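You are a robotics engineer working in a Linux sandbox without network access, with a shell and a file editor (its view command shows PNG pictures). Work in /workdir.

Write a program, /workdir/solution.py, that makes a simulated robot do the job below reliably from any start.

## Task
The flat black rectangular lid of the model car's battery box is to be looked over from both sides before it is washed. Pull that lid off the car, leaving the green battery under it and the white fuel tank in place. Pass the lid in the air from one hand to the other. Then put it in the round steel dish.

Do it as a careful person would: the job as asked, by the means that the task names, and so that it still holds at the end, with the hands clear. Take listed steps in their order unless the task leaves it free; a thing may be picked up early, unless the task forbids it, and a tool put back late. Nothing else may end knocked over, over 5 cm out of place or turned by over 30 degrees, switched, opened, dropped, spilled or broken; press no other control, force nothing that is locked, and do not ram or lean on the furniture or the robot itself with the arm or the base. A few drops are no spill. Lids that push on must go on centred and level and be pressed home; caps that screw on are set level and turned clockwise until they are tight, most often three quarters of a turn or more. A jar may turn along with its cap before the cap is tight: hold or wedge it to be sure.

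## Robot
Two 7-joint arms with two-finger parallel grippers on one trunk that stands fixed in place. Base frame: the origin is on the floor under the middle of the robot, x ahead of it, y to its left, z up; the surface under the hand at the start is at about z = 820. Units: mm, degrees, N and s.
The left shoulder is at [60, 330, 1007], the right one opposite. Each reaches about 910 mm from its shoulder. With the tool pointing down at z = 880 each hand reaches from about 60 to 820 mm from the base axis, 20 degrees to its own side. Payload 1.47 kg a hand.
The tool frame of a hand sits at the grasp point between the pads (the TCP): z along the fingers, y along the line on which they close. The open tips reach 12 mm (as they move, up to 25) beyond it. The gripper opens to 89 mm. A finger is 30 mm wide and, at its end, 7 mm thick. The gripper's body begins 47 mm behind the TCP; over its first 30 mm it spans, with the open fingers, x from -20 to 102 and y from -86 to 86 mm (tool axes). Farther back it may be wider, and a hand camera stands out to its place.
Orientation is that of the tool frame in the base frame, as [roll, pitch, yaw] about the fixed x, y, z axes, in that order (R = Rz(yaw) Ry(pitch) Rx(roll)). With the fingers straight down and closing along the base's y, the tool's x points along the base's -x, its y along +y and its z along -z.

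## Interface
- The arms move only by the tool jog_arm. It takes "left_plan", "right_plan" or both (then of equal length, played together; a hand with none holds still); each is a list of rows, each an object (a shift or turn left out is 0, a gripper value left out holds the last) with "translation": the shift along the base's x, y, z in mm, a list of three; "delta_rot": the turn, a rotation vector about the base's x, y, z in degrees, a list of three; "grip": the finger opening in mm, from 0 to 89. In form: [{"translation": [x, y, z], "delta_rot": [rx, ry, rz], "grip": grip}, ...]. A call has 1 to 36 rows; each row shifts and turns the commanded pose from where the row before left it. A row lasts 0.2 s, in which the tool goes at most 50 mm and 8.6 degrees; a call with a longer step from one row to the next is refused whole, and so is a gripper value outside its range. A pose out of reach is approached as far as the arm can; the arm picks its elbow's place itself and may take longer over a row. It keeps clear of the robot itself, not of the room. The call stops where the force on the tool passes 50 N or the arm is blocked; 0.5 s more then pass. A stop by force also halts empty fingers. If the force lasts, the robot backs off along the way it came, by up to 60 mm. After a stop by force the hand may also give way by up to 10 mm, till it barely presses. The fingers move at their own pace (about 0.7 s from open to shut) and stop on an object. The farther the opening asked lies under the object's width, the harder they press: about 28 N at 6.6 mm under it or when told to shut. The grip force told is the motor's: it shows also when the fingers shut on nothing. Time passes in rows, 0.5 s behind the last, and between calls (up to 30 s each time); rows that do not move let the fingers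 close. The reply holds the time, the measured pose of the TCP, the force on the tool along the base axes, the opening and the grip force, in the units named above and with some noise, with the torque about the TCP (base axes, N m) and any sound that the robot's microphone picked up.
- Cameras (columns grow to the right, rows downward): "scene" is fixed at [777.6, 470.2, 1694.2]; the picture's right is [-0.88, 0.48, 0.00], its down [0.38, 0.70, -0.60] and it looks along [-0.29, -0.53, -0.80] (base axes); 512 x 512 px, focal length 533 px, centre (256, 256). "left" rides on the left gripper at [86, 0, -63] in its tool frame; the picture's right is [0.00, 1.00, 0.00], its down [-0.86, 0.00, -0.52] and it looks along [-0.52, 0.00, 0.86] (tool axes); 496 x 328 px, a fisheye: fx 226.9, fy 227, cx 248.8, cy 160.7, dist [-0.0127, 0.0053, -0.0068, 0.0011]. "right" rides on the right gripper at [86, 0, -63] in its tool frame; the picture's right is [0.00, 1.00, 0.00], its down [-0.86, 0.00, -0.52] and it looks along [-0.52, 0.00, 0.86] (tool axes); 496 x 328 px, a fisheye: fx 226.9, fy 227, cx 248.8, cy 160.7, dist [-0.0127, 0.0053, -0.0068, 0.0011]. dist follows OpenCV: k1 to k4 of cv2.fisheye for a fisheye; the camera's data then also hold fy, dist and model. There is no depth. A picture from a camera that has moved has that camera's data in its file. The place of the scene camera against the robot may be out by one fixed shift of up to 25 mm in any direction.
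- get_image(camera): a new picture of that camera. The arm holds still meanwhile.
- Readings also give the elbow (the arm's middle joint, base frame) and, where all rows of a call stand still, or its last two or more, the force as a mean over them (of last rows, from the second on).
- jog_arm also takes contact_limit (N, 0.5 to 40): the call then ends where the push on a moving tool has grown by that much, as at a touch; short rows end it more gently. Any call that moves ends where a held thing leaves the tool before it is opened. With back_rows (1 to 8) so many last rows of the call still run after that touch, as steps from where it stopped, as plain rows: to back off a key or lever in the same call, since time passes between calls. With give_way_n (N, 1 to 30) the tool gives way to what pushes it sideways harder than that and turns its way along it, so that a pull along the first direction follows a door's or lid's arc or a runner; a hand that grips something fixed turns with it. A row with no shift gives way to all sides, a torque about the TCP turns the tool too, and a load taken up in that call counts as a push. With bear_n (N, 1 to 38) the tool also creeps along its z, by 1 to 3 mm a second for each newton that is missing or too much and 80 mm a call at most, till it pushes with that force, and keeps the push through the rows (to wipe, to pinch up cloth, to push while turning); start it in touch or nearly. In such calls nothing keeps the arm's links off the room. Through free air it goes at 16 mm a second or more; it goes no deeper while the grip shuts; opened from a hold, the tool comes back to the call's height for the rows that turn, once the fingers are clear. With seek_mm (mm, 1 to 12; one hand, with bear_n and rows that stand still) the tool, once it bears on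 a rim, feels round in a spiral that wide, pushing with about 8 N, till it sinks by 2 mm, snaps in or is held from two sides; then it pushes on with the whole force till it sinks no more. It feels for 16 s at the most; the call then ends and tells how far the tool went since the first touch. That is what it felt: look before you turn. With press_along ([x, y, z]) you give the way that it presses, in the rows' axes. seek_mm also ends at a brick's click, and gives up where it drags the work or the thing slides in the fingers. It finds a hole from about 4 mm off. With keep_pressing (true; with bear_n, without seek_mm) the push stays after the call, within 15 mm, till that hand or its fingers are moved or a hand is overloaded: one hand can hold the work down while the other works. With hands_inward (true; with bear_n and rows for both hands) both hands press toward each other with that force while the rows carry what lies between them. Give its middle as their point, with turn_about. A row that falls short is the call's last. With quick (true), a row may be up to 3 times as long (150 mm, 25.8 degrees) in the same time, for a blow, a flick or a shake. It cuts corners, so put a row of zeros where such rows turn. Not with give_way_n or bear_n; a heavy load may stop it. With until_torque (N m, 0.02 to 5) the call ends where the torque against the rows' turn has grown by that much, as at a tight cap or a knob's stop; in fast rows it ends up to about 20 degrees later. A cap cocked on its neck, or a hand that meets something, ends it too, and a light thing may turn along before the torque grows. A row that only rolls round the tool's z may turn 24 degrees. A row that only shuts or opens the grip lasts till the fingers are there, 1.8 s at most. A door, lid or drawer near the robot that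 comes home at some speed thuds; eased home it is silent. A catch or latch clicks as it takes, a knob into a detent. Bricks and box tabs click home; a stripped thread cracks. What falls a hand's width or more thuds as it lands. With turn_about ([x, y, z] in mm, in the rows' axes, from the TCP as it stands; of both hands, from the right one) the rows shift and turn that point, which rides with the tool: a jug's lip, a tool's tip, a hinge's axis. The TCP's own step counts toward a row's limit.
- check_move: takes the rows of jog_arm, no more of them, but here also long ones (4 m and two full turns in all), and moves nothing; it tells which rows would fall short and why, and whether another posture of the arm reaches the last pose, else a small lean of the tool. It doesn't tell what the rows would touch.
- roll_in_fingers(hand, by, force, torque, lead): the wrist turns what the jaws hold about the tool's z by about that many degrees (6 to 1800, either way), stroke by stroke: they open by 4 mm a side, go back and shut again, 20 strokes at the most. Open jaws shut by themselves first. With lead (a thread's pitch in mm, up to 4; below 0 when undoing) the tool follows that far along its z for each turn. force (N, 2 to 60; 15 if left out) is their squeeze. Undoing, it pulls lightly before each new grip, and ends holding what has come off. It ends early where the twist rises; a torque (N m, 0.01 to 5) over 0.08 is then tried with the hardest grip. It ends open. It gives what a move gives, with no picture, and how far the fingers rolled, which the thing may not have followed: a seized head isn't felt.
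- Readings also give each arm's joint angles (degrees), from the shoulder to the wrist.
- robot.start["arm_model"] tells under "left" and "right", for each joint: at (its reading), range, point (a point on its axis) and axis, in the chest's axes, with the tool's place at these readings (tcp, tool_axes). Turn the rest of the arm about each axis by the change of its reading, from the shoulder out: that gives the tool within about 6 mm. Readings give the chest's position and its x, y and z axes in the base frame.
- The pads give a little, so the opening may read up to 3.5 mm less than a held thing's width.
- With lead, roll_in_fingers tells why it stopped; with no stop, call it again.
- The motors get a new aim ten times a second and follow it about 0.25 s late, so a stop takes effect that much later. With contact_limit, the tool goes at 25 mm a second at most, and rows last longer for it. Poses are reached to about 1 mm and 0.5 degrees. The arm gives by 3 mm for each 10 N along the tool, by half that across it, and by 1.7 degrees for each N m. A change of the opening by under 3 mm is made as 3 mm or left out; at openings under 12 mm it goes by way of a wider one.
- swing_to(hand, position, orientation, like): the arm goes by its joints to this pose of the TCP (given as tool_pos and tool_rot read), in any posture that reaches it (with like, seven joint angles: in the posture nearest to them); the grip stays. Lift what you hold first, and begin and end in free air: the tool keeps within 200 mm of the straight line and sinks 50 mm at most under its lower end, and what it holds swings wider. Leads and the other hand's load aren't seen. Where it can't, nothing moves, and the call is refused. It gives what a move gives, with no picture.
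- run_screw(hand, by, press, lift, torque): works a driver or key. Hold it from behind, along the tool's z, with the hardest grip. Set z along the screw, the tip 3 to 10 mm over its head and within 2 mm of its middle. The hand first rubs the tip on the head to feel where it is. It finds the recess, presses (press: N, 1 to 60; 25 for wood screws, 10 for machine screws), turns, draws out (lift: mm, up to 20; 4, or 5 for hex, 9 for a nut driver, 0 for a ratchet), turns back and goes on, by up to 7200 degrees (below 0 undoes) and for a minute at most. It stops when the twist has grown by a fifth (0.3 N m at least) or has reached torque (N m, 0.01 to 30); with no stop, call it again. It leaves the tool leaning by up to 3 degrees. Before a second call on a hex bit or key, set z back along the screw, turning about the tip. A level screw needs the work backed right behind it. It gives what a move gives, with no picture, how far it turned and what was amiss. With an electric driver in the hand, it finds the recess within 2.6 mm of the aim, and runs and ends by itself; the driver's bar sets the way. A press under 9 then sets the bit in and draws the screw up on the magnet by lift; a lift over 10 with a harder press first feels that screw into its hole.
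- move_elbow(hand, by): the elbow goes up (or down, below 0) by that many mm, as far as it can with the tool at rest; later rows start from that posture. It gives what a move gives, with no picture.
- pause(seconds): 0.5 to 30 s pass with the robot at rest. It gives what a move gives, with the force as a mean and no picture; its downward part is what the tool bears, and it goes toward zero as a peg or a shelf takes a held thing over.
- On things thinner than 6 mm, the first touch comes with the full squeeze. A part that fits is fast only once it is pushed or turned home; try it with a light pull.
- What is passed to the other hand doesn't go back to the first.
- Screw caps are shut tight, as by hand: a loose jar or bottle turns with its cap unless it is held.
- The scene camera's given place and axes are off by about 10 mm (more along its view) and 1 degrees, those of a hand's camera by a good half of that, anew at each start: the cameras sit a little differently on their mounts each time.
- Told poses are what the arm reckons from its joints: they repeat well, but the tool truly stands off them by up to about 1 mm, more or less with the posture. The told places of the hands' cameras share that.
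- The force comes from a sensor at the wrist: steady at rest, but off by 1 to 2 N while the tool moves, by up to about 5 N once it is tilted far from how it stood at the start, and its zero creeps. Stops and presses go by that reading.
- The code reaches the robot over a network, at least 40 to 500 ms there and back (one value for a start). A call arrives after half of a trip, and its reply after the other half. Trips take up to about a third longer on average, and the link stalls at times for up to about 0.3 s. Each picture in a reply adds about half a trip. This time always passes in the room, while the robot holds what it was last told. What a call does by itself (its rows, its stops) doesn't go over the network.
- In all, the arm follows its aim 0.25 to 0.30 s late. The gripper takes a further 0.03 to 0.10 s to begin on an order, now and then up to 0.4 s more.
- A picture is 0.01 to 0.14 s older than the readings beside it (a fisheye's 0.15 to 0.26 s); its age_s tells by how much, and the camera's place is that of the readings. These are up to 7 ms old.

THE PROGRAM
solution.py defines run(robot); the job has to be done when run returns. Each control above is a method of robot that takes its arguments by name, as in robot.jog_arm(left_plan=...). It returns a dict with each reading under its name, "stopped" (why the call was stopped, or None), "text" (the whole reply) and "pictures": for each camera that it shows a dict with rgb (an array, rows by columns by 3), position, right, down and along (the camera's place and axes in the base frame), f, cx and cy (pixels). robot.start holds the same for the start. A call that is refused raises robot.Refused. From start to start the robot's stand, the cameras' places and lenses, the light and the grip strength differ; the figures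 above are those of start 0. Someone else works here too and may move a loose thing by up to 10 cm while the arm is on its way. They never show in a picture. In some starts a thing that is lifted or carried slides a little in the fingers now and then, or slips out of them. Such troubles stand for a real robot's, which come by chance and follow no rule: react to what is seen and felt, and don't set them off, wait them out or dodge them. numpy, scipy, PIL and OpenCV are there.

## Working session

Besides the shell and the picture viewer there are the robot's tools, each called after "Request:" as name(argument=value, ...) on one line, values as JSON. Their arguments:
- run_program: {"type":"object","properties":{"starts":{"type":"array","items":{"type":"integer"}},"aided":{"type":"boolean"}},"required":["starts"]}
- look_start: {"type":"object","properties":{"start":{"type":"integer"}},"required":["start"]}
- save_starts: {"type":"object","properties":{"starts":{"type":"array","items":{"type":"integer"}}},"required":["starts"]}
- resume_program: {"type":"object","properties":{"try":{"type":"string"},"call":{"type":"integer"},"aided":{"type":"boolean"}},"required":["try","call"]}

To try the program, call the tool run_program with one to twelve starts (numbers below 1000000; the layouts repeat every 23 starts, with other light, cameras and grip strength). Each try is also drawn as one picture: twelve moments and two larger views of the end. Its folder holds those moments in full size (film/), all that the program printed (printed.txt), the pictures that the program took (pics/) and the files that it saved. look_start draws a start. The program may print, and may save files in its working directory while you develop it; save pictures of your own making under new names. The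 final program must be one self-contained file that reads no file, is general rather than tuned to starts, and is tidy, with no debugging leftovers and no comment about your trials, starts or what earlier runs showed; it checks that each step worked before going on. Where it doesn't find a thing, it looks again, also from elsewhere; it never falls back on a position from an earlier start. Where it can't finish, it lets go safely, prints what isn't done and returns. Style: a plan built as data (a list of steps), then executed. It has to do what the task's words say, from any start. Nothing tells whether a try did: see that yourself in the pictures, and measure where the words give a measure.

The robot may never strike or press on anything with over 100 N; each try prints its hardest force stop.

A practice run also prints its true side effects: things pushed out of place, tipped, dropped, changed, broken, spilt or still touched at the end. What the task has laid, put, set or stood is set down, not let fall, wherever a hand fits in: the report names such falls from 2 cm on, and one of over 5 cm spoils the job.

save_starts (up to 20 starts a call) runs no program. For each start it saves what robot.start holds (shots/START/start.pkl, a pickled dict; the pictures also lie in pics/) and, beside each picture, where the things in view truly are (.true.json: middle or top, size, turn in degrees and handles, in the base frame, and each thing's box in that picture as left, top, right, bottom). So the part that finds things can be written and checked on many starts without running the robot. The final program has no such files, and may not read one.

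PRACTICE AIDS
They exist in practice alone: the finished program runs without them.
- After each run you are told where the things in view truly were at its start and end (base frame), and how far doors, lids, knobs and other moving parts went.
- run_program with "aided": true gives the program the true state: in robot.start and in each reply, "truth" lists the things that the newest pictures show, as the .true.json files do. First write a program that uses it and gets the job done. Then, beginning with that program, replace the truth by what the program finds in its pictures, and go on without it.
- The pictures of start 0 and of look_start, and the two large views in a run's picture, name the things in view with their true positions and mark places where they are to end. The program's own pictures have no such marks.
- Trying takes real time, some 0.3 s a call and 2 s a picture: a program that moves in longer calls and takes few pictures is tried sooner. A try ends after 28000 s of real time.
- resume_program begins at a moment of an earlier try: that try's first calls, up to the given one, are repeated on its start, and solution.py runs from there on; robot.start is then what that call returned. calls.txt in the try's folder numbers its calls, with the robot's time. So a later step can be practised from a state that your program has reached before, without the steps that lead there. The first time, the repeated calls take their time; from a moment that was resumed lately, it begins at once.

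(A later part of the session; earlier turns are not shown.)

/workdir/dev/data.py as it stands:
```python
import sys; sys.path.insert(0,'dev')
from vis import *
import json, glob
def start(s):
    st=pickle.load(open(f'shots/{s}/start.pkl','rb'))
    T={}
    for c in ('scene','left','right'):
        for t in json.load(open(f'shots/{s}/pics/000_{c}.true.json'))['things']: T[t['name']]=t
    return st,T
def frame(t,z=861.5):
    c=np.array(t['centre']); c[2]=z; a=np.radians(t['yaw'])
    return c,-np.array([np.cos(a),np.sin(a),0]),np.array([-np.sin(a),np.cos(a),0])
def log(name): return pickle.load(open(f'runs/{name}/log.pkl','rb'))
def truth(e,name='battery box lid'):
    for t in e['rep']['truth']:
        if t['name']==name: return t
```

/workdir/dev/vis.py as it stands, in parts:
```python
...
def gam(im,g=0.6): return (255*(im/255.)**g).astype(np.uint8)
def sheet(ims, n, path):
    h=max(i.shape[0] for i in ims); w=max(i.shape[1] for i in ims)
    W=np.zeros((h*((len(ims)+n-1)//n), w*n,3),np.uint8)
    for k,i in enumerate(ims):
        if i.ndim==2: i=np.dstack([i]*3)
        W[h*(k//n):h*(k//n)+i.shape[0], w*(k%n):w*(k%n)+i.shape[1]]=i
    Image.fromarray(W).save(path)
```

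```bash
cd /workdir; cat > dev/show.sh <<'E'
#!/bin/bash
# show.sh RUN FROM TO
sed -e 's/ dish \[.*//' -e 's/\.0\b//g' -e 's/  */ /g' -e 's/the force on the tool change/touch/' runs/$1/out.txt | grep -v '/look ' | awk -v a=$2 -v b=$3 '/^[0-9]/{n=$1} n>=a&&n<=b'
E
chmod +x dev/show.sh; dev/show.sh 014_start27 14 50; echo; dev/show.sh 014_start32 14 80
```

```text
14 t19.1 pull_lid_off/take_by_nub/go l [700.7 117.3 910.5] F [-0.1 0.1 0. ] gap 17.1 lid [717, 110, 860] -57 0
15 t20.4 pull_lid_off/take_by_nub/go l [699.7 116.6 898.3] F [ 0. 0.1 -0.1] gap 17.1 lid [717, 110, 860] -57 0
16 t23.6 pull_lid_off/take_by_nub/feel l [699.9 116.8 886.6] F [0. 0.1 0.7] gap 17.1 STOP touch lid [718, 110, 860] -57 0
17 t24.6 pull_lid_off/take_by_nub/take l [699.9 116.7 886.7] F [ 0.2 -0.1 0.3] gap 7.3 ['heard: pop'] lid [716, 109, 860] -56 0
18 t26 pull_lid_off/carry/go l [699.9 117.3 893.7] F [ 0.2 0.2 -0.3] gap 7.3 lid [716, 109, 867] -56 1
19 t27.4 pull_lid_off/carry/go l [685.6 107.7 894.4] F [ 0.2 0. -0.3] gap 6.7 lid [701, 100, 865] -58 4
20 t28.1 pull_lid_off/feel l [685.5 106.7 893.2] F [0. 0.1 0.4] gap 0 STOP the held thing left the tool lid [700, 100, 862] -57 4
PRINT Trying to pull the lid off the car: the lid left the left hand
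21 t29.4 find_loose_lid/rise_to/go l [685.1 106.2 964.8] F [-0.1 0. -0.4] gap 0 lid [700, 100, 862] -57 5
22 t31.1 find_loose_lid/look_from/go l [702.1 99.2 965.3] F [-0.3 0. 0.7] gap 88.8 lid [700, 100, 862] -57 5
 see loose_lid pic 5 0.36 [706.1 98. 852. ] 124
25 t38.2 find_loose_lid/look_from/go l [707.1 142.6 965.2] F [0.1 0.3 0.1] gap 88.8 lid [700, 100, 862] -57 5
 see loose_lid pic 6 0.40 [694.8 102.2 844. ] 124
28 t45.1 find_loose_lid/look_from/go l [706.7 54.7 965. ] F [0.2 0.5 0. ] gap 88.8 lid [700, 100, 862] -57 5
 see loose_lid pic 7 0.39 [705.7 96. 848. ] 124
 see finger_room pic 7 0.41 [694.8 102.2 844. ] 124
 see finger_room pic 7 0.46 [705.7 96. 848. ] 124
 see finger_room pic 7 0.50 [694.8 102.2 844. ] 304
 see finger_room pic 7 0.53 [705.7 96. 848. ] 304
 see nub pic 7 0.89 [695.2 104.1 844. ] 124
 see nub pic 7 0.92 [704.7 96.2 848. ] 124
 see nub pic 7 0.13 [694.2 99.3 844. ] 304
 see nub pic 7 0.10 [705.1 93.1 848. ] 304
31 t48.1 find_loose_lid/choose_grip/go l [699.9 99.5 965.1] F [-0.2 0.1 -0.1] gap 88.8 lid [700, 100, 862] -57 5
32 t49.2 pull_lid_off/take_by_nub/go l [684.7 107. 894.6] F [-0.2 0.2 -0.2] gap 16.8 lid [700, 100, 862] -57 5
33 t50.2 pull_lid_off/take_by_nub/go l [684.9 106.1 888.2] F [0.4 0.5 6.5] gap 16.8 lid [701, 99, 862] -57 5
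34 t51.7 pull_lid_off/take_by_nub/feel l [684.7 106.2 888.7] F [-0.6 -0.2 3.2] gap 16.5 STOP touch lid [701, 100, 862] -57 6
35 t52.7 pull_lid_off/take_by_nub/take l [684.1 106.7 888.7] F [0.3 0.4 2.9] gap 7.3 lid [699, 100, 862] -58 3
36 t54.2 pull_lid_off/carry/go l [684. 106. 894.3] F [0.1 0.1 0.1] gap 6.7 lid [699, 99, 868] -58 3
37 t55 pull_lid_off/carry/go l [685.4 108. 894.4] F [0.3 0.3 0.1] gap 6.7 lid [701, 101, 868] -59 3
38 t57.3 pull_lid_off/feel l [686.1 108.5 888.8] F [0.1 0.4 1. ] gap 6.7 STOP touch lid [701, 101, 862] -59 3
39 t58.3 pull_lid_off/release l [686. 108.5 888.8] F [0. 0.2 0.1] gap 16.8 lid [702, 102, 862] -58 5
40 t59.1 pull_lid_off/rise_to/go l [685.4 108.4 905.2] F [ 0.1 0.2 -0.2] gap 16.8 lid [702, 102, 862] -58 5
41 t59.9 pick_lid_up/take_by_sides/go l [692.3 114.7 908.7] F [ 0.1 -0.6 0.3] gap 38.9 lid [702, 102, 862] -58 5
42 t61.1 pick_lid_up/take_by_sides/go l [693.3 115.9 895.6] F [0.1 0.2 0.4] gap 38.9 lid [702, 102, 862] -58 5
43 t64.8 pick_lid_up/take_by_sides/feel l [693.6 116.6 882. ] F [-0.3 0.1 0.9] gap 38.9 STOP touch lid [702, 102, 862] -58 5
44 t65.6 pick_lid_up/take_by_sides/go l [693.7 116.6 882. ] F [-0.3 0.2 0.6] gap 38.9 lid [702, 102, 862] -58 5
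45 t66.6 pick_lid_up/take_by_sides/take l [693.7 116.6 882.2] F [0. 0.1 0.4] gap 28.3 lid [703, 102, 862] -58 3
46 t67.6 pick_lid_up/carry/go l [693.3 117.6 901.6] F [0.2 0.5 0. ] gap 28.3 lid [702, 103, 881] -58 3
47 t69.2 offer_lid/carry/go l [592.5 52.5 911.1] F [0. 0.1 0.1] gap 28.3 lid [602, 38, 891] -58 3
48 t71.8 offer_lid/make_right_ready/go r [ 602.1 -86.1 1018.2] F [-0.4 0.1 0.2] gap 50.1 lid [601, 37, 891] -58 3
49 t73.9 offer_lid/carry/go l [601.6 59.4 922.1] F [ 0.1 -0.1 -0.3] gap 28.3 lid [602, 37, 909] -90 23
50 t75.1 pass_lid/go r [602. -28.1 958.9] F [-0.3 -0.2 0.2] gap 50.1 lid [602, 37, 909] -90 23

14 t25.8 pull_lid_off/take_by_nub/go l [651.2 68. 910. ] F [0.1 0.3 0. ] gap 16.8 lid [667, 60, 860] -57 0
15 t27.3 pull_lid_off/take_by_nub/go l [651.3 68. 898.4] F [-0.1 0.2 -0.2] gap 16.8 lid [667, 60, 860] -57 0
16 t30.9 pull_lid_off/take_by_nub/feel l [651.5 67.1 886.4] F [-0.1 0.6 0.5] gap 16.8 STOP touch lid [668, 60, 860] -57 0
17 t32.3 pull_lid_off/take_by_nub/take l [651.1 67.6 886.3] F [ 0.1 0.3 -0.2] gap 7.2 ['heard: pop'] lid [667, 60, 860] -57 1
18 t34.2 pull_lid_off/carry/go l [650.9 67.9 893.8] F [ 0.1 0.1 -0.4] gap 0 lid [665, 61, 861] -57 0
PRINT Trying to pull the lid off the car: the lid left the left hand
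19 t35.1 find_loose_lid/rise_to/go l [650.6 67.9 894.6] F [-0.1 0.2 -0.1] gap 0 STOP the held thing left the tool lid [665, 61, 861] -57 0
PRINT Trying to pull the lid off the car: the left hand did not get where it should (stopped in row 1 (left hand): the held thing left the tool; the commanded pose is now the measured one)
20 t36.9 find_loose_lid/rise_to/go l [650.7 68.5 965.1] F [ 0. 0.5 -0.4] gap 0 lid [665, 61, 861] -57 0
21 t39 find_loose_lid/look_from/go l [666.9 60.3 964.7] F [-0.2 0.4 -0.2] gap 88.8 lid [665, 61, 861] -57 0
 see loose_lid pic 5 0.59 [660.8 56.5 852. ] 124
24 t47.5 find_loose_lid/look_from/go l [659.8 101. 965.5] F [-0.2 0.3 -0.1] gap 88.8 lid [665, 61, 861] -57 0
 see loose_lid pic 6 0.46 [669.8 60.8 860. ] 124
27 t55.4 find_loose_lid/look_from/go l [662.3 11.6 964.6] F [ 0.3 0.4 -0.5] gap 88.8 lid [665, 61, 861] -57 0
 see loose_lid pic 7 0.48 [661.8 58.8 852. ] 124
 see finger_room pic 7 0.64 [669.8 60.8 860. ] 124
 see finger_room pic 7 0.75 [661.8 58.8 852. ] 124
 see finger_room pic 7 0.60 [669.8 60.8 860. ] 304
 see finger_room pic 7 0.60 [661.8 58.8 852. ] 304
 see nub pic 7 0.84 [668.4 61.6 860. ] 124
 see nub pic 7 0.83 [661.2 58.5 852. ] 124
 see nub pic 7 0.14 [666.8 61.4 860. ] 304
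 see nub pic 7 0.01 [663.6 57.5 852. ] 304
30 t60.2 find_loose_lid/choose_grip/go l [665.8 59.8 964.6] F [0.4 0.6 0.2] gap 88.8 lid [665, 61, 861] -57 0
31 t61.8 pull_lid_off/take_by_nub/go l [649.7 67.4 905.9] F [ 0. 0.3 -0.1] gap 16.8 lid [665, 61, 861] -57 0
32 t63.4 pull_lid_off/take_by_nub/go l [649.5 68. 893. ] F [ 0. 0.4 -0.1] gap 16.8 lid [665, 61, 861] -57 0
33 t65.9 pull_lid_off/take_by_nub/feel l [649.8 67.2 887.7] F [0.4 0.4 0.3] gap 16.8 STOP touch lid [665, 61, 861] -57 0
34 t67.5 pull_lid_off/take_by_nub/take l [650.2 67.3 890.2] F [0. 0.3 3.7] gap 0 ['heard: snap'] lid [665, 60, 860] -56 0
35 t68.9 pull_lid_off/take_by_nub/take l [649.2 67.6 887. ] F [ 0.1 0.3 -0.2] gap 16.8 lid [665, 60, 860] -56 0
PRINT Trying to pull the lid off the car: the left fingers shut to 0 mm, which is not the lid
36 t70.7 find_loose_lid/rise_to/go l [649.9 68.1 965.3] F [ 0.4 0.1 -0.1] gap 16.8 lid [665, 60, 860] -56 0
37 t72.7 find_loose_lid/look_from/go l [664.4 59.6 965.1] F [-0.1 0.6 -0.4] gap 88.8 lid [665, 60, 860] -56 0
 see loose_lid pic 8 0.55 [661.7 56.5 852. ] 124
40 t82 find_loose_lid/look_from/go l [662.7 101.1 965.3] F [-0.1 0.1 -0.2] gap 88.8 lid [665, 60, 860] -56 0
 see loose_lid pic 9 0.50 [668. 63.5 848. ] 125
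43 t89.9 find_loose_lid/look_from/go l [662.9 11.4 965.1] F [ 0.7 0.7 -0.5] gap 88.8 lid [665, 60, 860] -56 0
 see loose_lid pic 10 0.49 [661.9 57.5 848. ] 125
 see finger_room pic 10 0.67 [668. 63.5 848. ] 125
 see finger_room pic 10 0.77 [661.9 57.5 848. ] 125
 see finger_room pic 10 0.59 [668. 63.5 848. ] 305
 see finger_room pic 10 0.60 [661.9 57.5 848. ] 305
46 t94.5 find_loose_lid/choose_grip/go l [665.3 61.2 965.5] F [-0.1 -0.1 -0.4] gap 88.8 lid [665, 60, 860] -56 0
47 t95.9 pick_lid_up/take_by_sides/go l [655.3 75. 896.7] F [0.3 0.3 5.9] gap 38.8 lid [665, 60, 860] -56 0
48 t97.5 pick_lid_up/take_by_sides/go l [660.5 79.7 891.5] F [ 6. 4.4 16.8] gap 41.6 lid [665, 60, 858] -56 0
PRINT Trying to pick the lid up: the left hand did not get where it should (None)
49 t99.3 find_loose_lid/rise_to/go l [653.9 75.1 950.9] F [ 0.4 0. -0.4] gap 38.8 lid [664, 60, 860] -56 0
PRINT Trying to pick the lid up: the left hand did not get where it should (None)
50 t100.5 find_loose_lid/rise_to/go l [653.3 75. 965.1] F [-0.2 0.5 -0.2] gap 38.8 lid [664, 60, 860] -56 0
51 t102.5 find_loose_lid/look_from/go l [670.5 67.7 964.8] F [ 0.1 0.3 -0.1] gap 88.8 lid [664, 60, 860] -56 0
 see loose_lid pic 11 0.55 [660.7 56.7 852. ] 124
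54 t111.8 find_loose_lid/look_from/go l [661.3 102.5 963.6] F [-0.1 0.1 -0.2] gap 88.8 lid [664, 60, 860] -56 0
 see loose_lid pic 12 0.49 [667. 63.6 848. ] 125
57 t120.1 find_loose_lid/look_from/go l [661.6 13. 964.5] F [ 0.1 0. -0.4] gap 88.8 lid [664, 60, 860] -56 0
 see loose_lid pic 13 0.49 [660.9 57.6 848. ] 125
 see finger_room pic 13 0.71 [667. 63.6 848. ] 125
 see finger_room pic 13 0.73 [660.9 57.6 848. ] 125
 see finger_room pic 13 0.59 [667. 63.6 848. ] 305
 see finger_room pic 13 0.61 [660.9 57.6 848. ] 305
60 t124.7 find_loose_lid/choose_grip/go l [663.6 60.5 963.7] F [-0.3 0.1 -0.9] gap 88.8 lid [664, 60, 860] -56 0
61 t126.3 pick_lid_up/take_by_sides/go l [654.9 75.8 896.6] F [-0.2 -0.1 4.6] gap 39.2 lid [664, 60, 860] -56 0
62 t127.9 pick_lid_up/take_by_sides/go l [659.3 79.3 892.5] F [ 5.2 3.3 16.5] gap 41.6 lid [664, 60, 858] -56 0
PRINT Trying to pick the lid up: the left hand did not get where it should (None)
63 t129.9 find_loose_lid/rise_to/go l [652.9 74.9 949.9] F [ 0.1 -0.1 -0.7] gap 38.8 lid [664, 60, 860] -56 0
PRINT Trying to pick the lid up: the left hand did not get where it should (None)
64 t131.2 find_loose_lid/rise_to/go l [652.7 74.9 966.2] F [ 0.2 0.1 -0.1] gap 38.8 lid [664, 60, 860] -56 0
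65 t133.2 find_loose_lid/look_from/go l [669.6 67.3 964.9] F [-0.2 0.4 -0.4] gap 88.8 lid [664, 60, 860] -56 0
 see loose_lid pic 14 0.58 [659.7 56.5 852. ] 124
68 t142 find_loose_lid/look_from/go l [659.5 102.3 964.8] F [ 0. 0.2 -0.5] gap 88.8 lid [664, 60, 860] -56 0
 see loose_lid pic 15 0.47 [666.9 63.3 848. ] 125
71 t150.3 find_loose_lid/look_from/go l [660. 11.9 964.9] F [ 0.4 0.5 -0.3] gap 88.8 lid [664, 60, 860] -56 0
 see loose_lid pic 16 0.49 [660.6 58.9 852. ] 125
 see finger_room pic 16 0.70 [666.9 63.3 848. ] 125
 see finger_room pic 16 0.69 [660.6 58.9 852. ] 125
 see finger_room pic 16 0.62 [666.9 63.3 848. ] 305
 see finger_room pic 16 0.60 [660.6 58.9 852. ] 305
 see nub pic 16 0.83 [666.7 64.8 848. ] 125
 see nub pic 16 0.81 [660. 58.4 852. ] 125
 see nub pic 16 0.15 [664. 63.8 848. ] 305
 see nub pic 16 0.04 [661.2 56.7 852. ] 305
74 t154.9 find_loose_lid/choose_grip/go l [663.7 60.4 965. ] F [-0.2 -0.1 -0.4] gap 88.8 lid [664, 60, 860] -56 0
75 t156.2 pick_lid_up/take_by_nub/go l [648. 69.9 898.6] F [0.1 0.1 0. ] gap 16.4 lid [664, 60, 860] -56 0
76 t157.7 pick_lid_up/take_by_nub/go l [647.2 68. 887.1] F [0.1 0.3 0. ] gap 16.4 lid [664, 60, 860] -56 0
77 t159.2 pick_lid_up/take_by_nub/feel l [647.4 68.1 886.3] F [0.2 0.2 0.2] gap 16.4 STOP touch lid [664, 60, 860] -56 0
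78 t160.9 pick_lid_up/take_by_nub/take l [647.4 68.2 886.2] F [ 0.4 0.4 -0.1] gap 7.2 lid [664, 60, 860] -56 0
79 t162.5 pick_lid_up/carry/go l [647.2 68.6 907.1] F [ 0.1 0.1 -0.4] gap 7.2 ['heard: pop'] lid [664, 61, 881] -56 1
80 t164.9 offer_lid/carry/go l [539.1 -7.8 916.5] F [0. 0.2 0. ] gap 7.2 lid [555, -16, 890] -56 1
```

```bash
cd /workdir; dev/show.sh 014_start28 14 110
```

```text
14 t21.5 pull_lid_off/take_by_nub/go l [702.4 68.9 910.2] F [ 0.4 -0.1 0.2] gap 17.3 lid [717, 60, 860] -57 0
15 t22.5 pull_lid_off/take_by_nub/go l [701.4 69.4 898.3] F [ 0.2 -0.1 -0.1] gap 17.3 lid [717, 60, 860] -57 0
16 t25.8 pull_lid_off/take_by_nub/feel l [701.9 69.1 886.1] F [ 0.2 -0.2 0.9] gap 17.3 STOP touch lid [718, 60, 860] -57 0
17 t26.8 pull_lid_off/take_by_nub/take l [702. 69.3 886. ] F [0.8 0.1 0.1] gap 7.2 lid [718, 60, 860] -57 0
18 t28.2 pull_lid_off/carry/go l [701.9 69.2 893.4] F [ 0.4 -0.1 0.2] gap 7.2 ['heard: pop'] lid [718, 60, 868] -57 1
19 t29.6 pull_lid_off/carry/go l [688.3 60.3 893. ] F [ 0.6 -0.5 -0.4] gap 7.2 lid [704, 52, 867] -57 1
20 t31.8 pull_lid_off/feel l [688.4 59.5 888.6] F [ 0.1 -0.3 1. ] gap 7.2 STOP touch lid [704, 51, 862] -57 2
21 t32.8 pull_lid_off/release l [688.3 59.5 888.5] F [ 0.2 -0.3 0.4] gap 16.7 lid [705, 51, 862] -56 5
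22 t33.7 pull_lid_off/rise_to/go l [687.5 60.9 905.8] F [ 0.5 -0.3 0.1] gap 16.7 lid [705, 51, 862] -56 5
23 t35 pick_lid_up/take_by_sides/go l [694.8 65.3 907.5] F [ 0.1 -0.3 0.4] gap 38.8 lid [705, 51, 862] -56 5
24 t36 pick_lid_up/take_by_sides/go l [694.5 65.6 895.1] F [ 0.2 -0.1 0.2] gap 38.8 lid [705, 51, 862] -56 5
25 t39.6 pick_lid_up/take_by_sides/feel l [694.6 66.7 879. ] F [-0.2 -0.3 0.1] gap 38.8 lid [705, 51, 862] -56 5
26 t40.9 pick_lid_up/take_by_sides/take l [694.7 66.5 879.5] F [ 0.2 -0.2 0.2] gap 29.3 lid [704, 51, 862] -57 6
27 t42.1 pick_lid_up/carry/go l [694.3 66.8 899.2] F [0.4 0. 0.3] gap 0 STOP the held thing left the tool lid [705, 52, 862] -53 5
PRINT Trying to pick the lid up: the lid left the left hand
28 t43.7 find_loose_lid/rise_to/go l [694.1 67.1 965.2] F [ 0.1 -0.1 0.4] gap 0 lid [705, 52, 862] -53 5
29 t45.5 find_loose_lid/look_from/go l [704. 51.5 964.2] F [-0.2 0.3 -0.3] gap 88.7 lid [705, 52, 862] -53 5
 see loose_lid pic 5 0.42 [710. 58.7 852. ] 128
32 t52.9 find_loose_lid/look_from/go l [711.3 104.6 964.2] F [0.1 0. 0. ] gap 88.7 lid [705, 52, 862] -53 5
 see loose_lid pic 6 0.39 [703. 46.1 852. ] 128
35 t60 find_loose_lid/look_from/go l [708.4 13.1 965.7] F [ 0.4 -0.3 0. ] gap 88.7 lid [705, 52, 862] -53 5
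 see loose_lid pic 7 0.45 [709.2 59.8 856. ] 129
 see finger_room pic 7 0.47 [703. 46.1 852. ] 128.5
 see finger_room pic 7 0.47 [709.2 59.8 856. ] 128.5
 see finger_room pic 7 0.45 [703. 46.1 852. ] 308.5
 see finger_room pic 7 0.49 [709.2 59.8 856. ] 308.5
 see nub pic 7 0.87 [703.7 47.5 852. ] 128.5
 see nub pic 7 0.86 [709.7 60.2 856. ] 128.5
 see nub pic 7 0.11 [702.3 48.2 852. ] 308.5
 see nub pic 7 0.07 [706.8 60.5 856. ] 308.5
38 t63.2 find_loose_lid/choose_grip/go l [706.4 52.4 965.8] F [ 0.3 -0.1 0.3] gap 88.7 lid [705, 52, 862] -53 5
39 t64.4 pick_lid_up/take_by_nub/go l [689.2 59.3 902.6] F [-0.1 -0.3 0.3] gap 16.7 lid [705, 52, 862] -53 5
40 t65.4 pick_lid_up/take_by_nub/go l [689.2 59.2 889.8] F [ 0.1 -0.1 0.1] gap 16.7 lid [705, 52, 862] -53 5
41 t67.2 pick_lid_up/take_by_nub/feel l [690. 59.5 888. ] F [ 0.4 -0.2 0.9] gap 16.7 STOP touch lid [706, 52, 862] -53 6
42 t68.2 pick_lid_up/take_by_nub/take l [689.4 59.6 888.5] F [0.6 0.6 1.7] gap 6.8 lid [705, 52, 862] -53 3
43 t69.2 pick_lid_up/carry/go l [688.9 59.5 906.1] F [ 0.2 0. -0.1] gap 6.8 lid [704, 52, 879] -53 4
44 t70.9 offer_lid/carry/go l [602.4 2.2 916.7] F [ 0.2 -0.3 -0.3] gap 0 STOP the held thing left the tool lid [641, 13, 828] -56 168
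PRINT Trying to offer the lid to the right hand: the lid left the left hand
45 t71.7 park_right/go r [ 330.1 -260.7 1080.6] F [ 0.1 0.1 -0.2] gap 88.7 lid [641, 13, 828] -56 168
46 t73 find_loose_lid/rise_to/go l [602.3 2.5 965.1] F [0.3 0.1 0.1] gap 0 lid [641, 13, 828] -56 168
47 t74.7 find_loose_lid/look_from/go l [619.6 -4.8 965.2] F [ 0.2 -0.5 0.2] gap 88.7 lid [641, 13, 828] -56 168
 see loose_lid pic 8 0.30 [642.2 25.6 840. ] 124
50 t82 find_loose_lid/look_from/go l [641.8 70.8 964.8] F [ 0. -0.1 0.2] gap 88.7 lid [641, 13, 828] -56 168
 see loose_lid pic 9 0.19 [638.2 5.2 840. ] 121
53 t88.9 find_loose_lid/look_from/go l [642.2 -19. 965.1] F [0.3 0.2 0. ] gap 88.7 lid [641, 13, 828] -56 168
 see loose_lid pic 10 0.43 [642.8 23.5 836. ] 124
56 t91.5 find_loose_lid/look_from/go l [529.4 -3.7 965.2] F [ 0.2 -0.3 0.5] gap 88.7 lid [641, 13, 828] -56 168
 see loose_lid pic 11 0.08 [623.8 32.2 864. ] 140
59 t95.5 find_loose_lid/look_from/go l [618.8 -94.5 964.2] F [ 0.3 0.1 -0.8] gap 88.7 lid [641, 13, 828] -56 168
 see loose_lid pic 12 0.06 [511.1 -37. 864. ] 108
62 t99.9 find_loose_lid/look_from/go l [619. 86.2 964.7] F [0.4 0.1 0.2] gap 88.7 lid [641, 13, 828] -56 168
 see loose_lid pic 13 0.19 [641.2 40.2 852. ] 124
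65 t104 find_loose_lid/look_from/go l [709.1 -4.2 965.8] F [0.1 0.3 1. ] gap 88.7 lid [641, 13, 828] -56 168
 see loose_lid pic 14 0.12 [645.7 25.1 840. ] 124
PRINT Trying to offer the lid to the right hand: the lid is not to be seen
68 t107 park_right/go r [ 330.1 -260.7 1080.5] F [ 0. -0.1 -0.3] gap 88.7 lid [641, 13, 828] -56 168
69 t107.9 find_loose_lid/look_from/go l [722.3 -22.1 965.2] F [0.3 0.2 0.2] gap 88.7 lid [641, 13, 828] -56 168
 see loose_lid pic 15 0.21 [647.3 22.5 840. ] 124
72 t116.5 find_loose_lid/look_from/go l [647.8 67.7 964.9] F [ 0.1 -0.6 -0.1] gap 88.7 lid [641, 13, 828] -56 168
 see loose_lid pic 16 0.22 [638.5 4.9 836. ] 126
75 t123.3 find_loose_lid/look_from/go l [647.2 -21.9 965.5] F [0.1 0. 0.3] gap 88.7 lid [641, 13, 828] -56 168
 see loose_lid pic 17 0.38 [643.1 23.9 840. ] 123
 see finger_room pic 17 0.78 [638.5 4.9 836. ] 124.5
 see finger_room pic 17 0.83 [643.1 23.9 840. ] 124.5
 see finger_room pic 17 0.70 [638.5 4.9 836. ] 304.5
 see finger_room pic 17 0.61 [643.1 23.9 840. ] 304.5
78 t126.4 find_loose_lid/choose_grip/go l [640.9 14.2 965.5] F [ 0.1 -0.4 0.3] gap 88.7 lid [641, 13, 828] -56 168
79 t127.7 pick_up_again/pick_lid_up/take_by_sides/go l [631. 29.3 882.3] F [ 0.6 0. -0.1] gap 38.8 lid [641, 13, 828] -56 168
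80 t128.7 pick_up_again/pick_lid_up/take_by_sides/go l [630.1 29. 871.7] F [ 0.1 -0.3 0.4] gap 38.8 lid [641, 13, 828] -56 168
81 t132.3 pick_up_again/pick_lid_up/take_by_sides/feel l [630.7 29.5 855. ] F [ 0. -0.1 0.2] gap 38.8 lid [641, 13, 828] -56 168
82 t133.3 pick_up_again/pick_lid_up/take_by_sides/take l [630.8 29.6 855.1] F [0.2 0. 0.6] gap 27.9 lid [641, 13, 828] -56 168
83 t134.9 pick_up_again/pick_lid_up/carry/go l [630.1 29. 899.3] F [-0.1 -0.3 -0.1] gap 27.9 lid [641, 13, 872] -56 168
84 t136.1 offer_lid/carry/go l [594.8 2.6 908.4] F [ 0.1 0. -0.2] gap 28.3 lid [605, -14, 881] -56 171
85 t138.4 offer_lid/make_right_ready/go r [ 605.4 -135.8 1017.5] F [-0.1 -0.1 -0.3] gap 50 lid [605, -13, 881] -55 171
86 t140.6 offer_lid/carry/go l [605.3 9.2 919.8] F [ 0.4 0.1 -0.2] gap 28.3 lid [605, -19, 901] -90 152
87 t141.8 pass_lid/go r [605.4 -78.4 958.9] F [0.3 0.3 0.2] gap 50 lid [606, -18, 901] -90 152
88 t144.4 pass_lid/feel r [605.2 -44.4 926.3] F [0.1 0.1 0. ] gap 50 lid [605, -19, 901] -90 152
89 t145.7 pass_lid/take r [604.9 -44.5 926.5] F [-1.6 -0.1 0.6] gap 28.9 lid [606, -18, 901] -90 152
90 t147.2 pass_lid/release l [606.1 9.4 920. ] F [ 0.1 -0.2 0.2] gap 39.1 lid [606, -18, 901] -90 152
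91 t148.4 pass_lid/go l [605.5 21.4 952.5] F [ 0.5 -0.4 0.4] gap 39.1 lid [606, -18, 901] -90 152
92 t149.2 pass_lid r [605.2 -44.5 926.5] F [ 0.3 -0.1 0.4] gap 28.9 lid [606, -18, 901] -90 152
93 t150.2 park_left/rise_to/go l [605.6 21.8 985.3] F [ 0.1 -0.1 -0.1] gap 39.1 lid [606, -18, 901] -90 152
94 t153 park_left/go l [ 329.2 260.2 1079.2] F [-0.1 -0.6 0.5] gap 39.1 lid [606, -19, 900] -90 152
95 t155 bring_over_dish/carry/go r [484.3 -73.7 898.3] F [0. 0.4 0. ] gap 28.9 lid [485, -47, 872] -90 152
 see dish pic 18 0.63 [497. -47. 841.] 0
98 t156.9 bring_over_dish/carry/go r [497. -77.6 899.1] F [-0.1 0.3 -0.1] gap 28.9 lid [498, -51, 873] -90 152
 see dish pic 19 0.66 [497. -47. 841.] 0
101 t159.1 set_lid_down/carry/go r [496.2 -78.8 883.6] F [0.1 0.2 0.2] gap 28.9 lid [497, -52, 857] -90 152
102 t162.9 set_lid_down/feel r [496.9 -78. 866.9] F [0.3 0.3 0.7] gap 28.9 STOP touch lid [498, -52, 841] -90 152
103 t163.9 set_lid_down/release r [496.6 -77.9 866.6] F [-0.2 0.5 -0.1] gap 38.8 lid [499, -56, 828] -84 167
104 t165.4 set_lid_down/rise_to/go r [496. -77.6 936.8] F [0. 0.3 0.2] gap 38.8 lid [499, -56, 828] -84 167
 see dish pic 20 0.46 [497. -47. 845.] 0
 see loose_lid pic 20 0.54 [496.6 -53.1 838. ] 96
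107 t168.1 park_right/rise_to/go r [496.3 -77.7 965.4] F [ 0.1 0.2 -0.2] gap 38.8 lid [499, -56, 828] -84 167
108 t170.1 park_right/go r [ 330. -260.1 1079.5] F [ 0. -0.3 -0.4] gap 38.8 lid [499, -56, 828] -84 167
PRINT Done: the lid lies in the dish.
```

```bash
cd /workdir; dev/show.sh 014_start7 38 60; cat > dev/stat.py <<'E'
import sys,re,glob; sys.path.insert(0,'dev')
from data import *
for d in sorted(glob.glob(f'runs/{sys.argv[1]}_*'),key=lambda s:int(s.split('start')[1])):
    L=open(d+'/out.txt').read().split('\n')
    S=[l for l in L if 'seated_lid' in l]
    num=lambda s:np.array([float(x) for x in re.findall(r'-?\d+\.?\d*',s)])
    a,b=num(S[3])[1:],num(S[5])[1:]
    lg=pickle.load(open(d+'/log.pkl','rb')); t=truth(lg[3])
    e=(a+b)/2
    out=f'{d[5:]:16s} scores {num(S[1])[1]:.2f} {a[0]:.2f} {b[0]:.2f}'
    if t:
        c,u,v=frame(t); out+=f' err u {(e[1:4]-c)@u:5.1f} v {(e[1:4]-c)@v:5.1f} yaw {e[4]-123:4.1f} half {(a[1:4]-b[1:4])@u/2:5.1f} {(a[1:4]-b[1:4])@v/2:5.1f}'
    out+=' | dish '+' '.join(f'{num(l)[1]:.2f}' for l in L if 'see dish' in l)+' | end '+' '.join([f'{num(l)[1]:.2f}' for l in L if 'see loose' in l][-1:])
    print(out)
E
python dev/stat.py 014
cat > /tmp/a.py <<'E'
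import sys; sys.path.insert(0,'dev')
from data import *
ims=[]
for r,ks in (('014_start7',[5]),('014_start28',[5,6,8,9,10,16,17,20])):
    L=log(r)
    for k in ks: ims.append(gam(L[k]['pic']['rgb'],.8))
sheet(ims,3,'view/a.png')
E
python /tmp/a.py
```

```text
38 t57.8 park_left/rise_to/go l [605.9 72.6 984.6] F [ 0.1 0.2 -0.5] gap 38.4 lid [607, 36, 909] -90 22
39 t60.6 park_left/go l [ 330.7 258.8 1079.9] F [ 0. -0.3 0. ] gap 38.4 lid [607, 36, 909] -90 22
40 t62.2 bring_over_dish/carry/go r [505.1 -37.1 898.3] F [-1. -2.3 1.5] gap 28.8 lid [505, -6, 881] -90 22
 see dish pic 5 0.50 [514. 2.5 845. ] 0
43 t64.3 set_lid_down/carry/go r [514.2 -29.7 883.2] F [-1.2 -2.9 1.3] gap 28.8 lid [514, 1, 866] -90 22
44 t69.4 set_lid_down/feel r [514.5 -29.4 859.6] F [-1. -2.7 2.1] gap 28.8 STOP touch lid [515, 2, 842] -90 22
45 t70.4 set_lid_down/release r [514.4 -29.4 859.5] F [-1.1 -2.7 1.3] gap 38.4 lid [515, -2, 831] -89 0
46 t71.8 set_lid_down/rise_to/go r [514.1 -29.6 929.8] F [-1.2 -2.4 0.9] gap 38.4 lid [515, -2, 831] -89 0
 see dish pic 6 0.59 [503.5 -18.5 833. ] 0
 see loose_lid pic 6 0.35 [516.1 -7.1 844. ] 92
49 t74 park_right/rise_to/go r [514.2 -29.4 965. ] F [-1.2 -2.5 1.5] gap 38.4 lid [515, -2, 831] -89 0
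50 t76.2 park_right/go r [ 330.1 -260. 1080. ] F [ 0.4 -0.6 -0.1] gap 38.4 lid [515, -2, 831] -89 0
PRINT Done: the lid lies in the dish.
014_start7       scores 0.82 0.86 0.87 err u   0.7 v   1.4 yaw  0.5 half   6.2   2.9 | dish 0.76 0.50 0.59 | end 0.35
014_start10      scores 0.69 0.80 0.84 err u   0.3 v   1.4 yaw -0.2 half   1.0   2.2 | dish 0.67 0.69 0.53 | end 0.59
014_start21      scores 0.70 0.67 0.75 err u  -2.0 v   2.0 yaw  0.8 half   7.3   8.0 | dish 0.68 0.64 0.68 0.61 | end 0.64
014_start22      scores 0.63 0.71 0.64 err u  -0.4 v  -0.6 yaw -0.8 half  -1.0   1.8 | dish 0.60 0.65 0.56 | end 0.51
014_start24      scores 0.75 0.82 0.82 err u  -0.8 v   1.4 yaw  0.5 half   3.5  -1.2 | dish 0.64 0.58 0.54 | end 0.59
014_start25      scores 0.76 0.78 0.78 err u  -0.9 v  -0.3 yaw  0.0 half  -0.6  -7.0 | dish 0.66 0.62 0.54 | end 0.56
014_start27      scores 0.56 0.68 0.62 err u  -0.7 v  -1.3 yaw -1.0 half  -4.5  -2.7 | dish 0.59 0.53 0.68 0.56 | end 0.55
014_start28      scores 0.65 0.76 0.77 err u   0.3 v   1.4 yaw  0.2 half  -9.8  -1.9 | dish 0.71 0.63 0.66 0.46 | end 0.54
014_start30      scores 0.78 0.79 0.81 err u  -0.4 v   0.8 yaw  0.0 half   2.5   0.5 | dish 0.69 0.73 0.58 | end 0.59
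014_start31      scores 0.75 0.78 0.80 err u  -0.7 v   1.0 yaw -0.2 half   2.0   1.5 | dish 0.70 0.73 0.59 | end 0.60
014_start32      scores 0.68 0.75 0.82 err u   0.0 v   0.2 yaw  0.8 half  -1.6   2.8 | dish 0.65 0.70 0.58 | end 0.60
014_start33      scores 0.73 0.76 0.83 err u   0.3 v   0.8 yaw  0.2 half   1.3   2.7 | dish 0.70 0.65 0.59 | end 0.58
```

View /workdir/view/a.png

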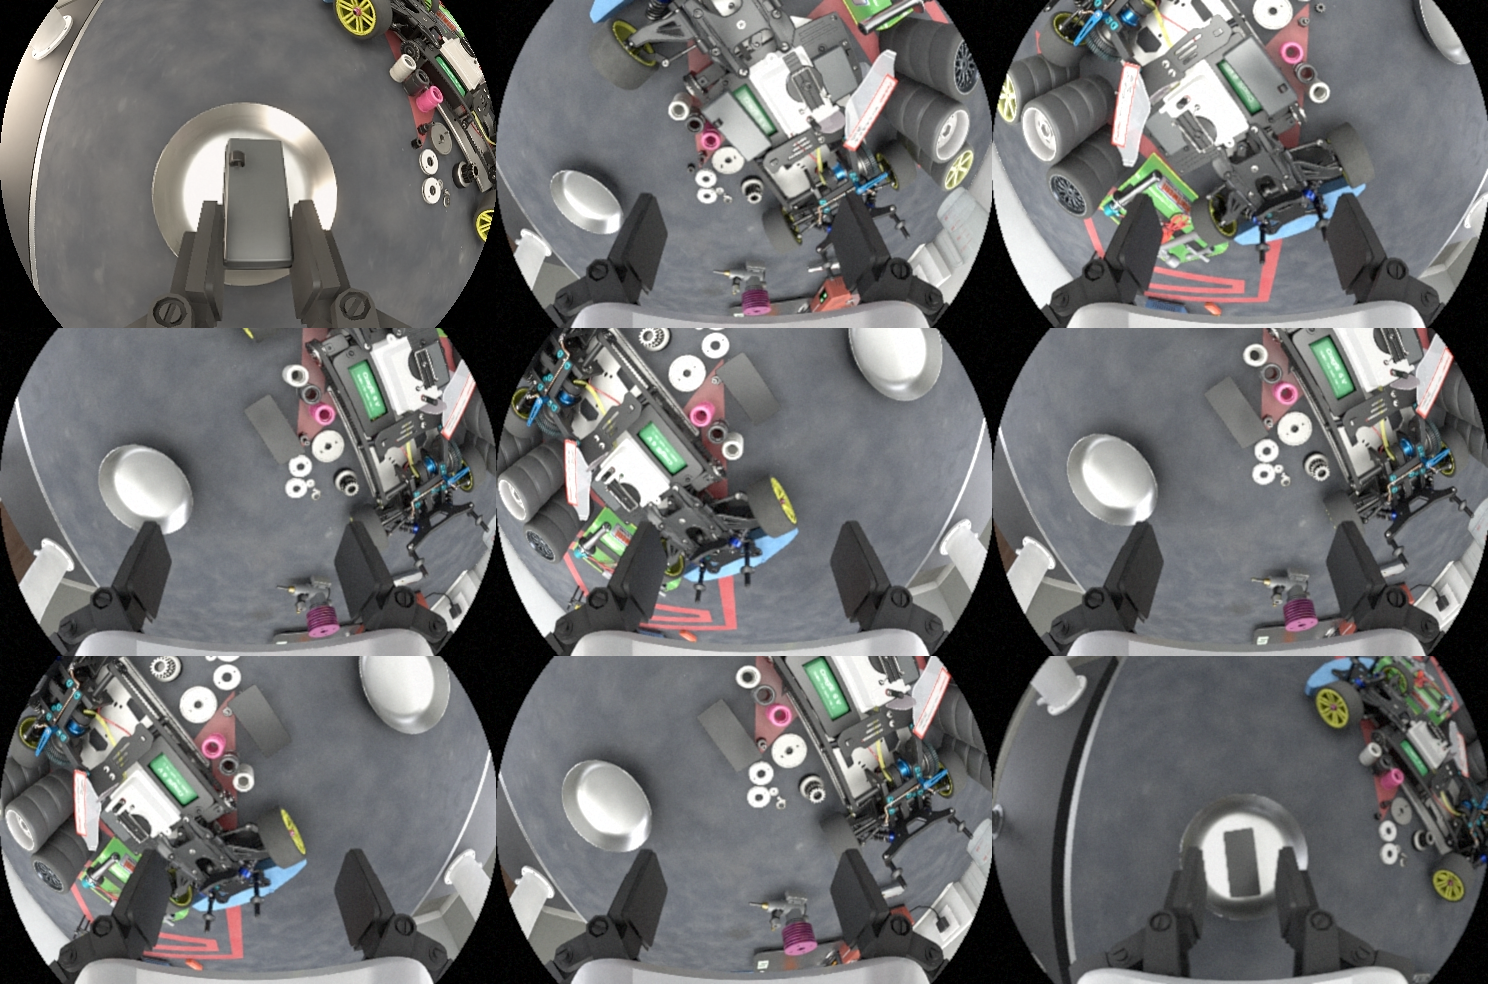

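```bash
cd /workdir && wc dev/main.py && cat dev/wrap.py
```

```text
  611  3095 25617 dev/main.py


# ======== dev logging ========
import pickle as _pk, contextlib as _cl, traceback as _tb, sys as _sys
_run = run; _search = search; _LOG = []; _OUT = []
def _say(*a): _OUT.append(' '.join(str(x) for x in a))
np.set_printoptions(precision=1, suppress=True, linewidth=200)
def search(picture, template, centre, reach, step, yaws=(0,), rises=(0,)):
    r = _search(picture, template, centre, reach, step, yaws, rises)
    _say('  see', template.rate.__name__[5:], 'pic', len(_LOG)-1, '%.2f' % r.score, r.place, '%.1f' % r.yaw)
    return r
class _Proxy:
    def __init__(s, r): s.r = r; s.start = r.start; s.Refused = r.Refused; s.last = dict(r.start); s.T = {}; s.n = 0
    def _note(s, rep):
        s.last.update({k: v for k, v in rep.items() if k != 'pictures'}); s.n += 1
        for t in rep.get('truth') or []: s.T[t['name']] = t
        t = s.T.get('battery box lid'); d = s.T.get('steel parts dish')
        return ('lid %s %s %s' % (t['centre'], t['yaw'], t['tilt']) if t else '') + (' dish %s' % d['centre'][:2] if d else '')
    def jog_arm(s, **k):
        h = 'left' if 'left_plan' in k else 'right'
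        if HOOK: HOOK(s, h, k)
        rep = s.r.jog_arm(**k); tr = s._note(rep); f = _sys._getframe(1); names = []
        while f and f.f_code.co_name != 'run': names.append(f.f_code.co_name); f = f.f_back
        _say(s.n, 't%.1f' % rep['clock'], '/'.join(names[::-1][:-1]), h[0], np.array(rep[h+'_tool_pos']), 'F', np.array(rep[h+'_force']), 'gap', rep[h+'_finger_gap'],
             'STOP '+rep['stopped'][rep['stopped'].find(':')+2:][:28] if rep['stopped'] else '', [l for l in rep['text'].split('\n') if 'heard' in l] or '', tr)
        return rep
    def get_image(s, camera):
        rep = s.r.get_image(camera=camera); s._note(rep)
        _LOG.append({'tag': _sys._getframe(2).f_code.co_name, 'cam': camera, 'pic': rep['pictures'][camera], 'rep': dict(s.last, truth=list(s.T.values()))})
        return rep
HOOK = None
def run(robot):
    class W:
        def write(s, t):
            if t.strip(): _say('PRINT', t); _sys.__stdout__ and _real.write(t+'\n')
        def flush(s): pass
    _real = _sys.stdout
    try:
        with _cl.redirect_stdout(W()): _run(_Proxy(robot))
    except Exception: _say(_tb.format_exc()); print(_tb.format_exc())
    open('out.txt', 'w').write('\n'.join(_OUT)+'\n'); _pk.dump(_LOG, open('log.pkl', 'wb'))
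```

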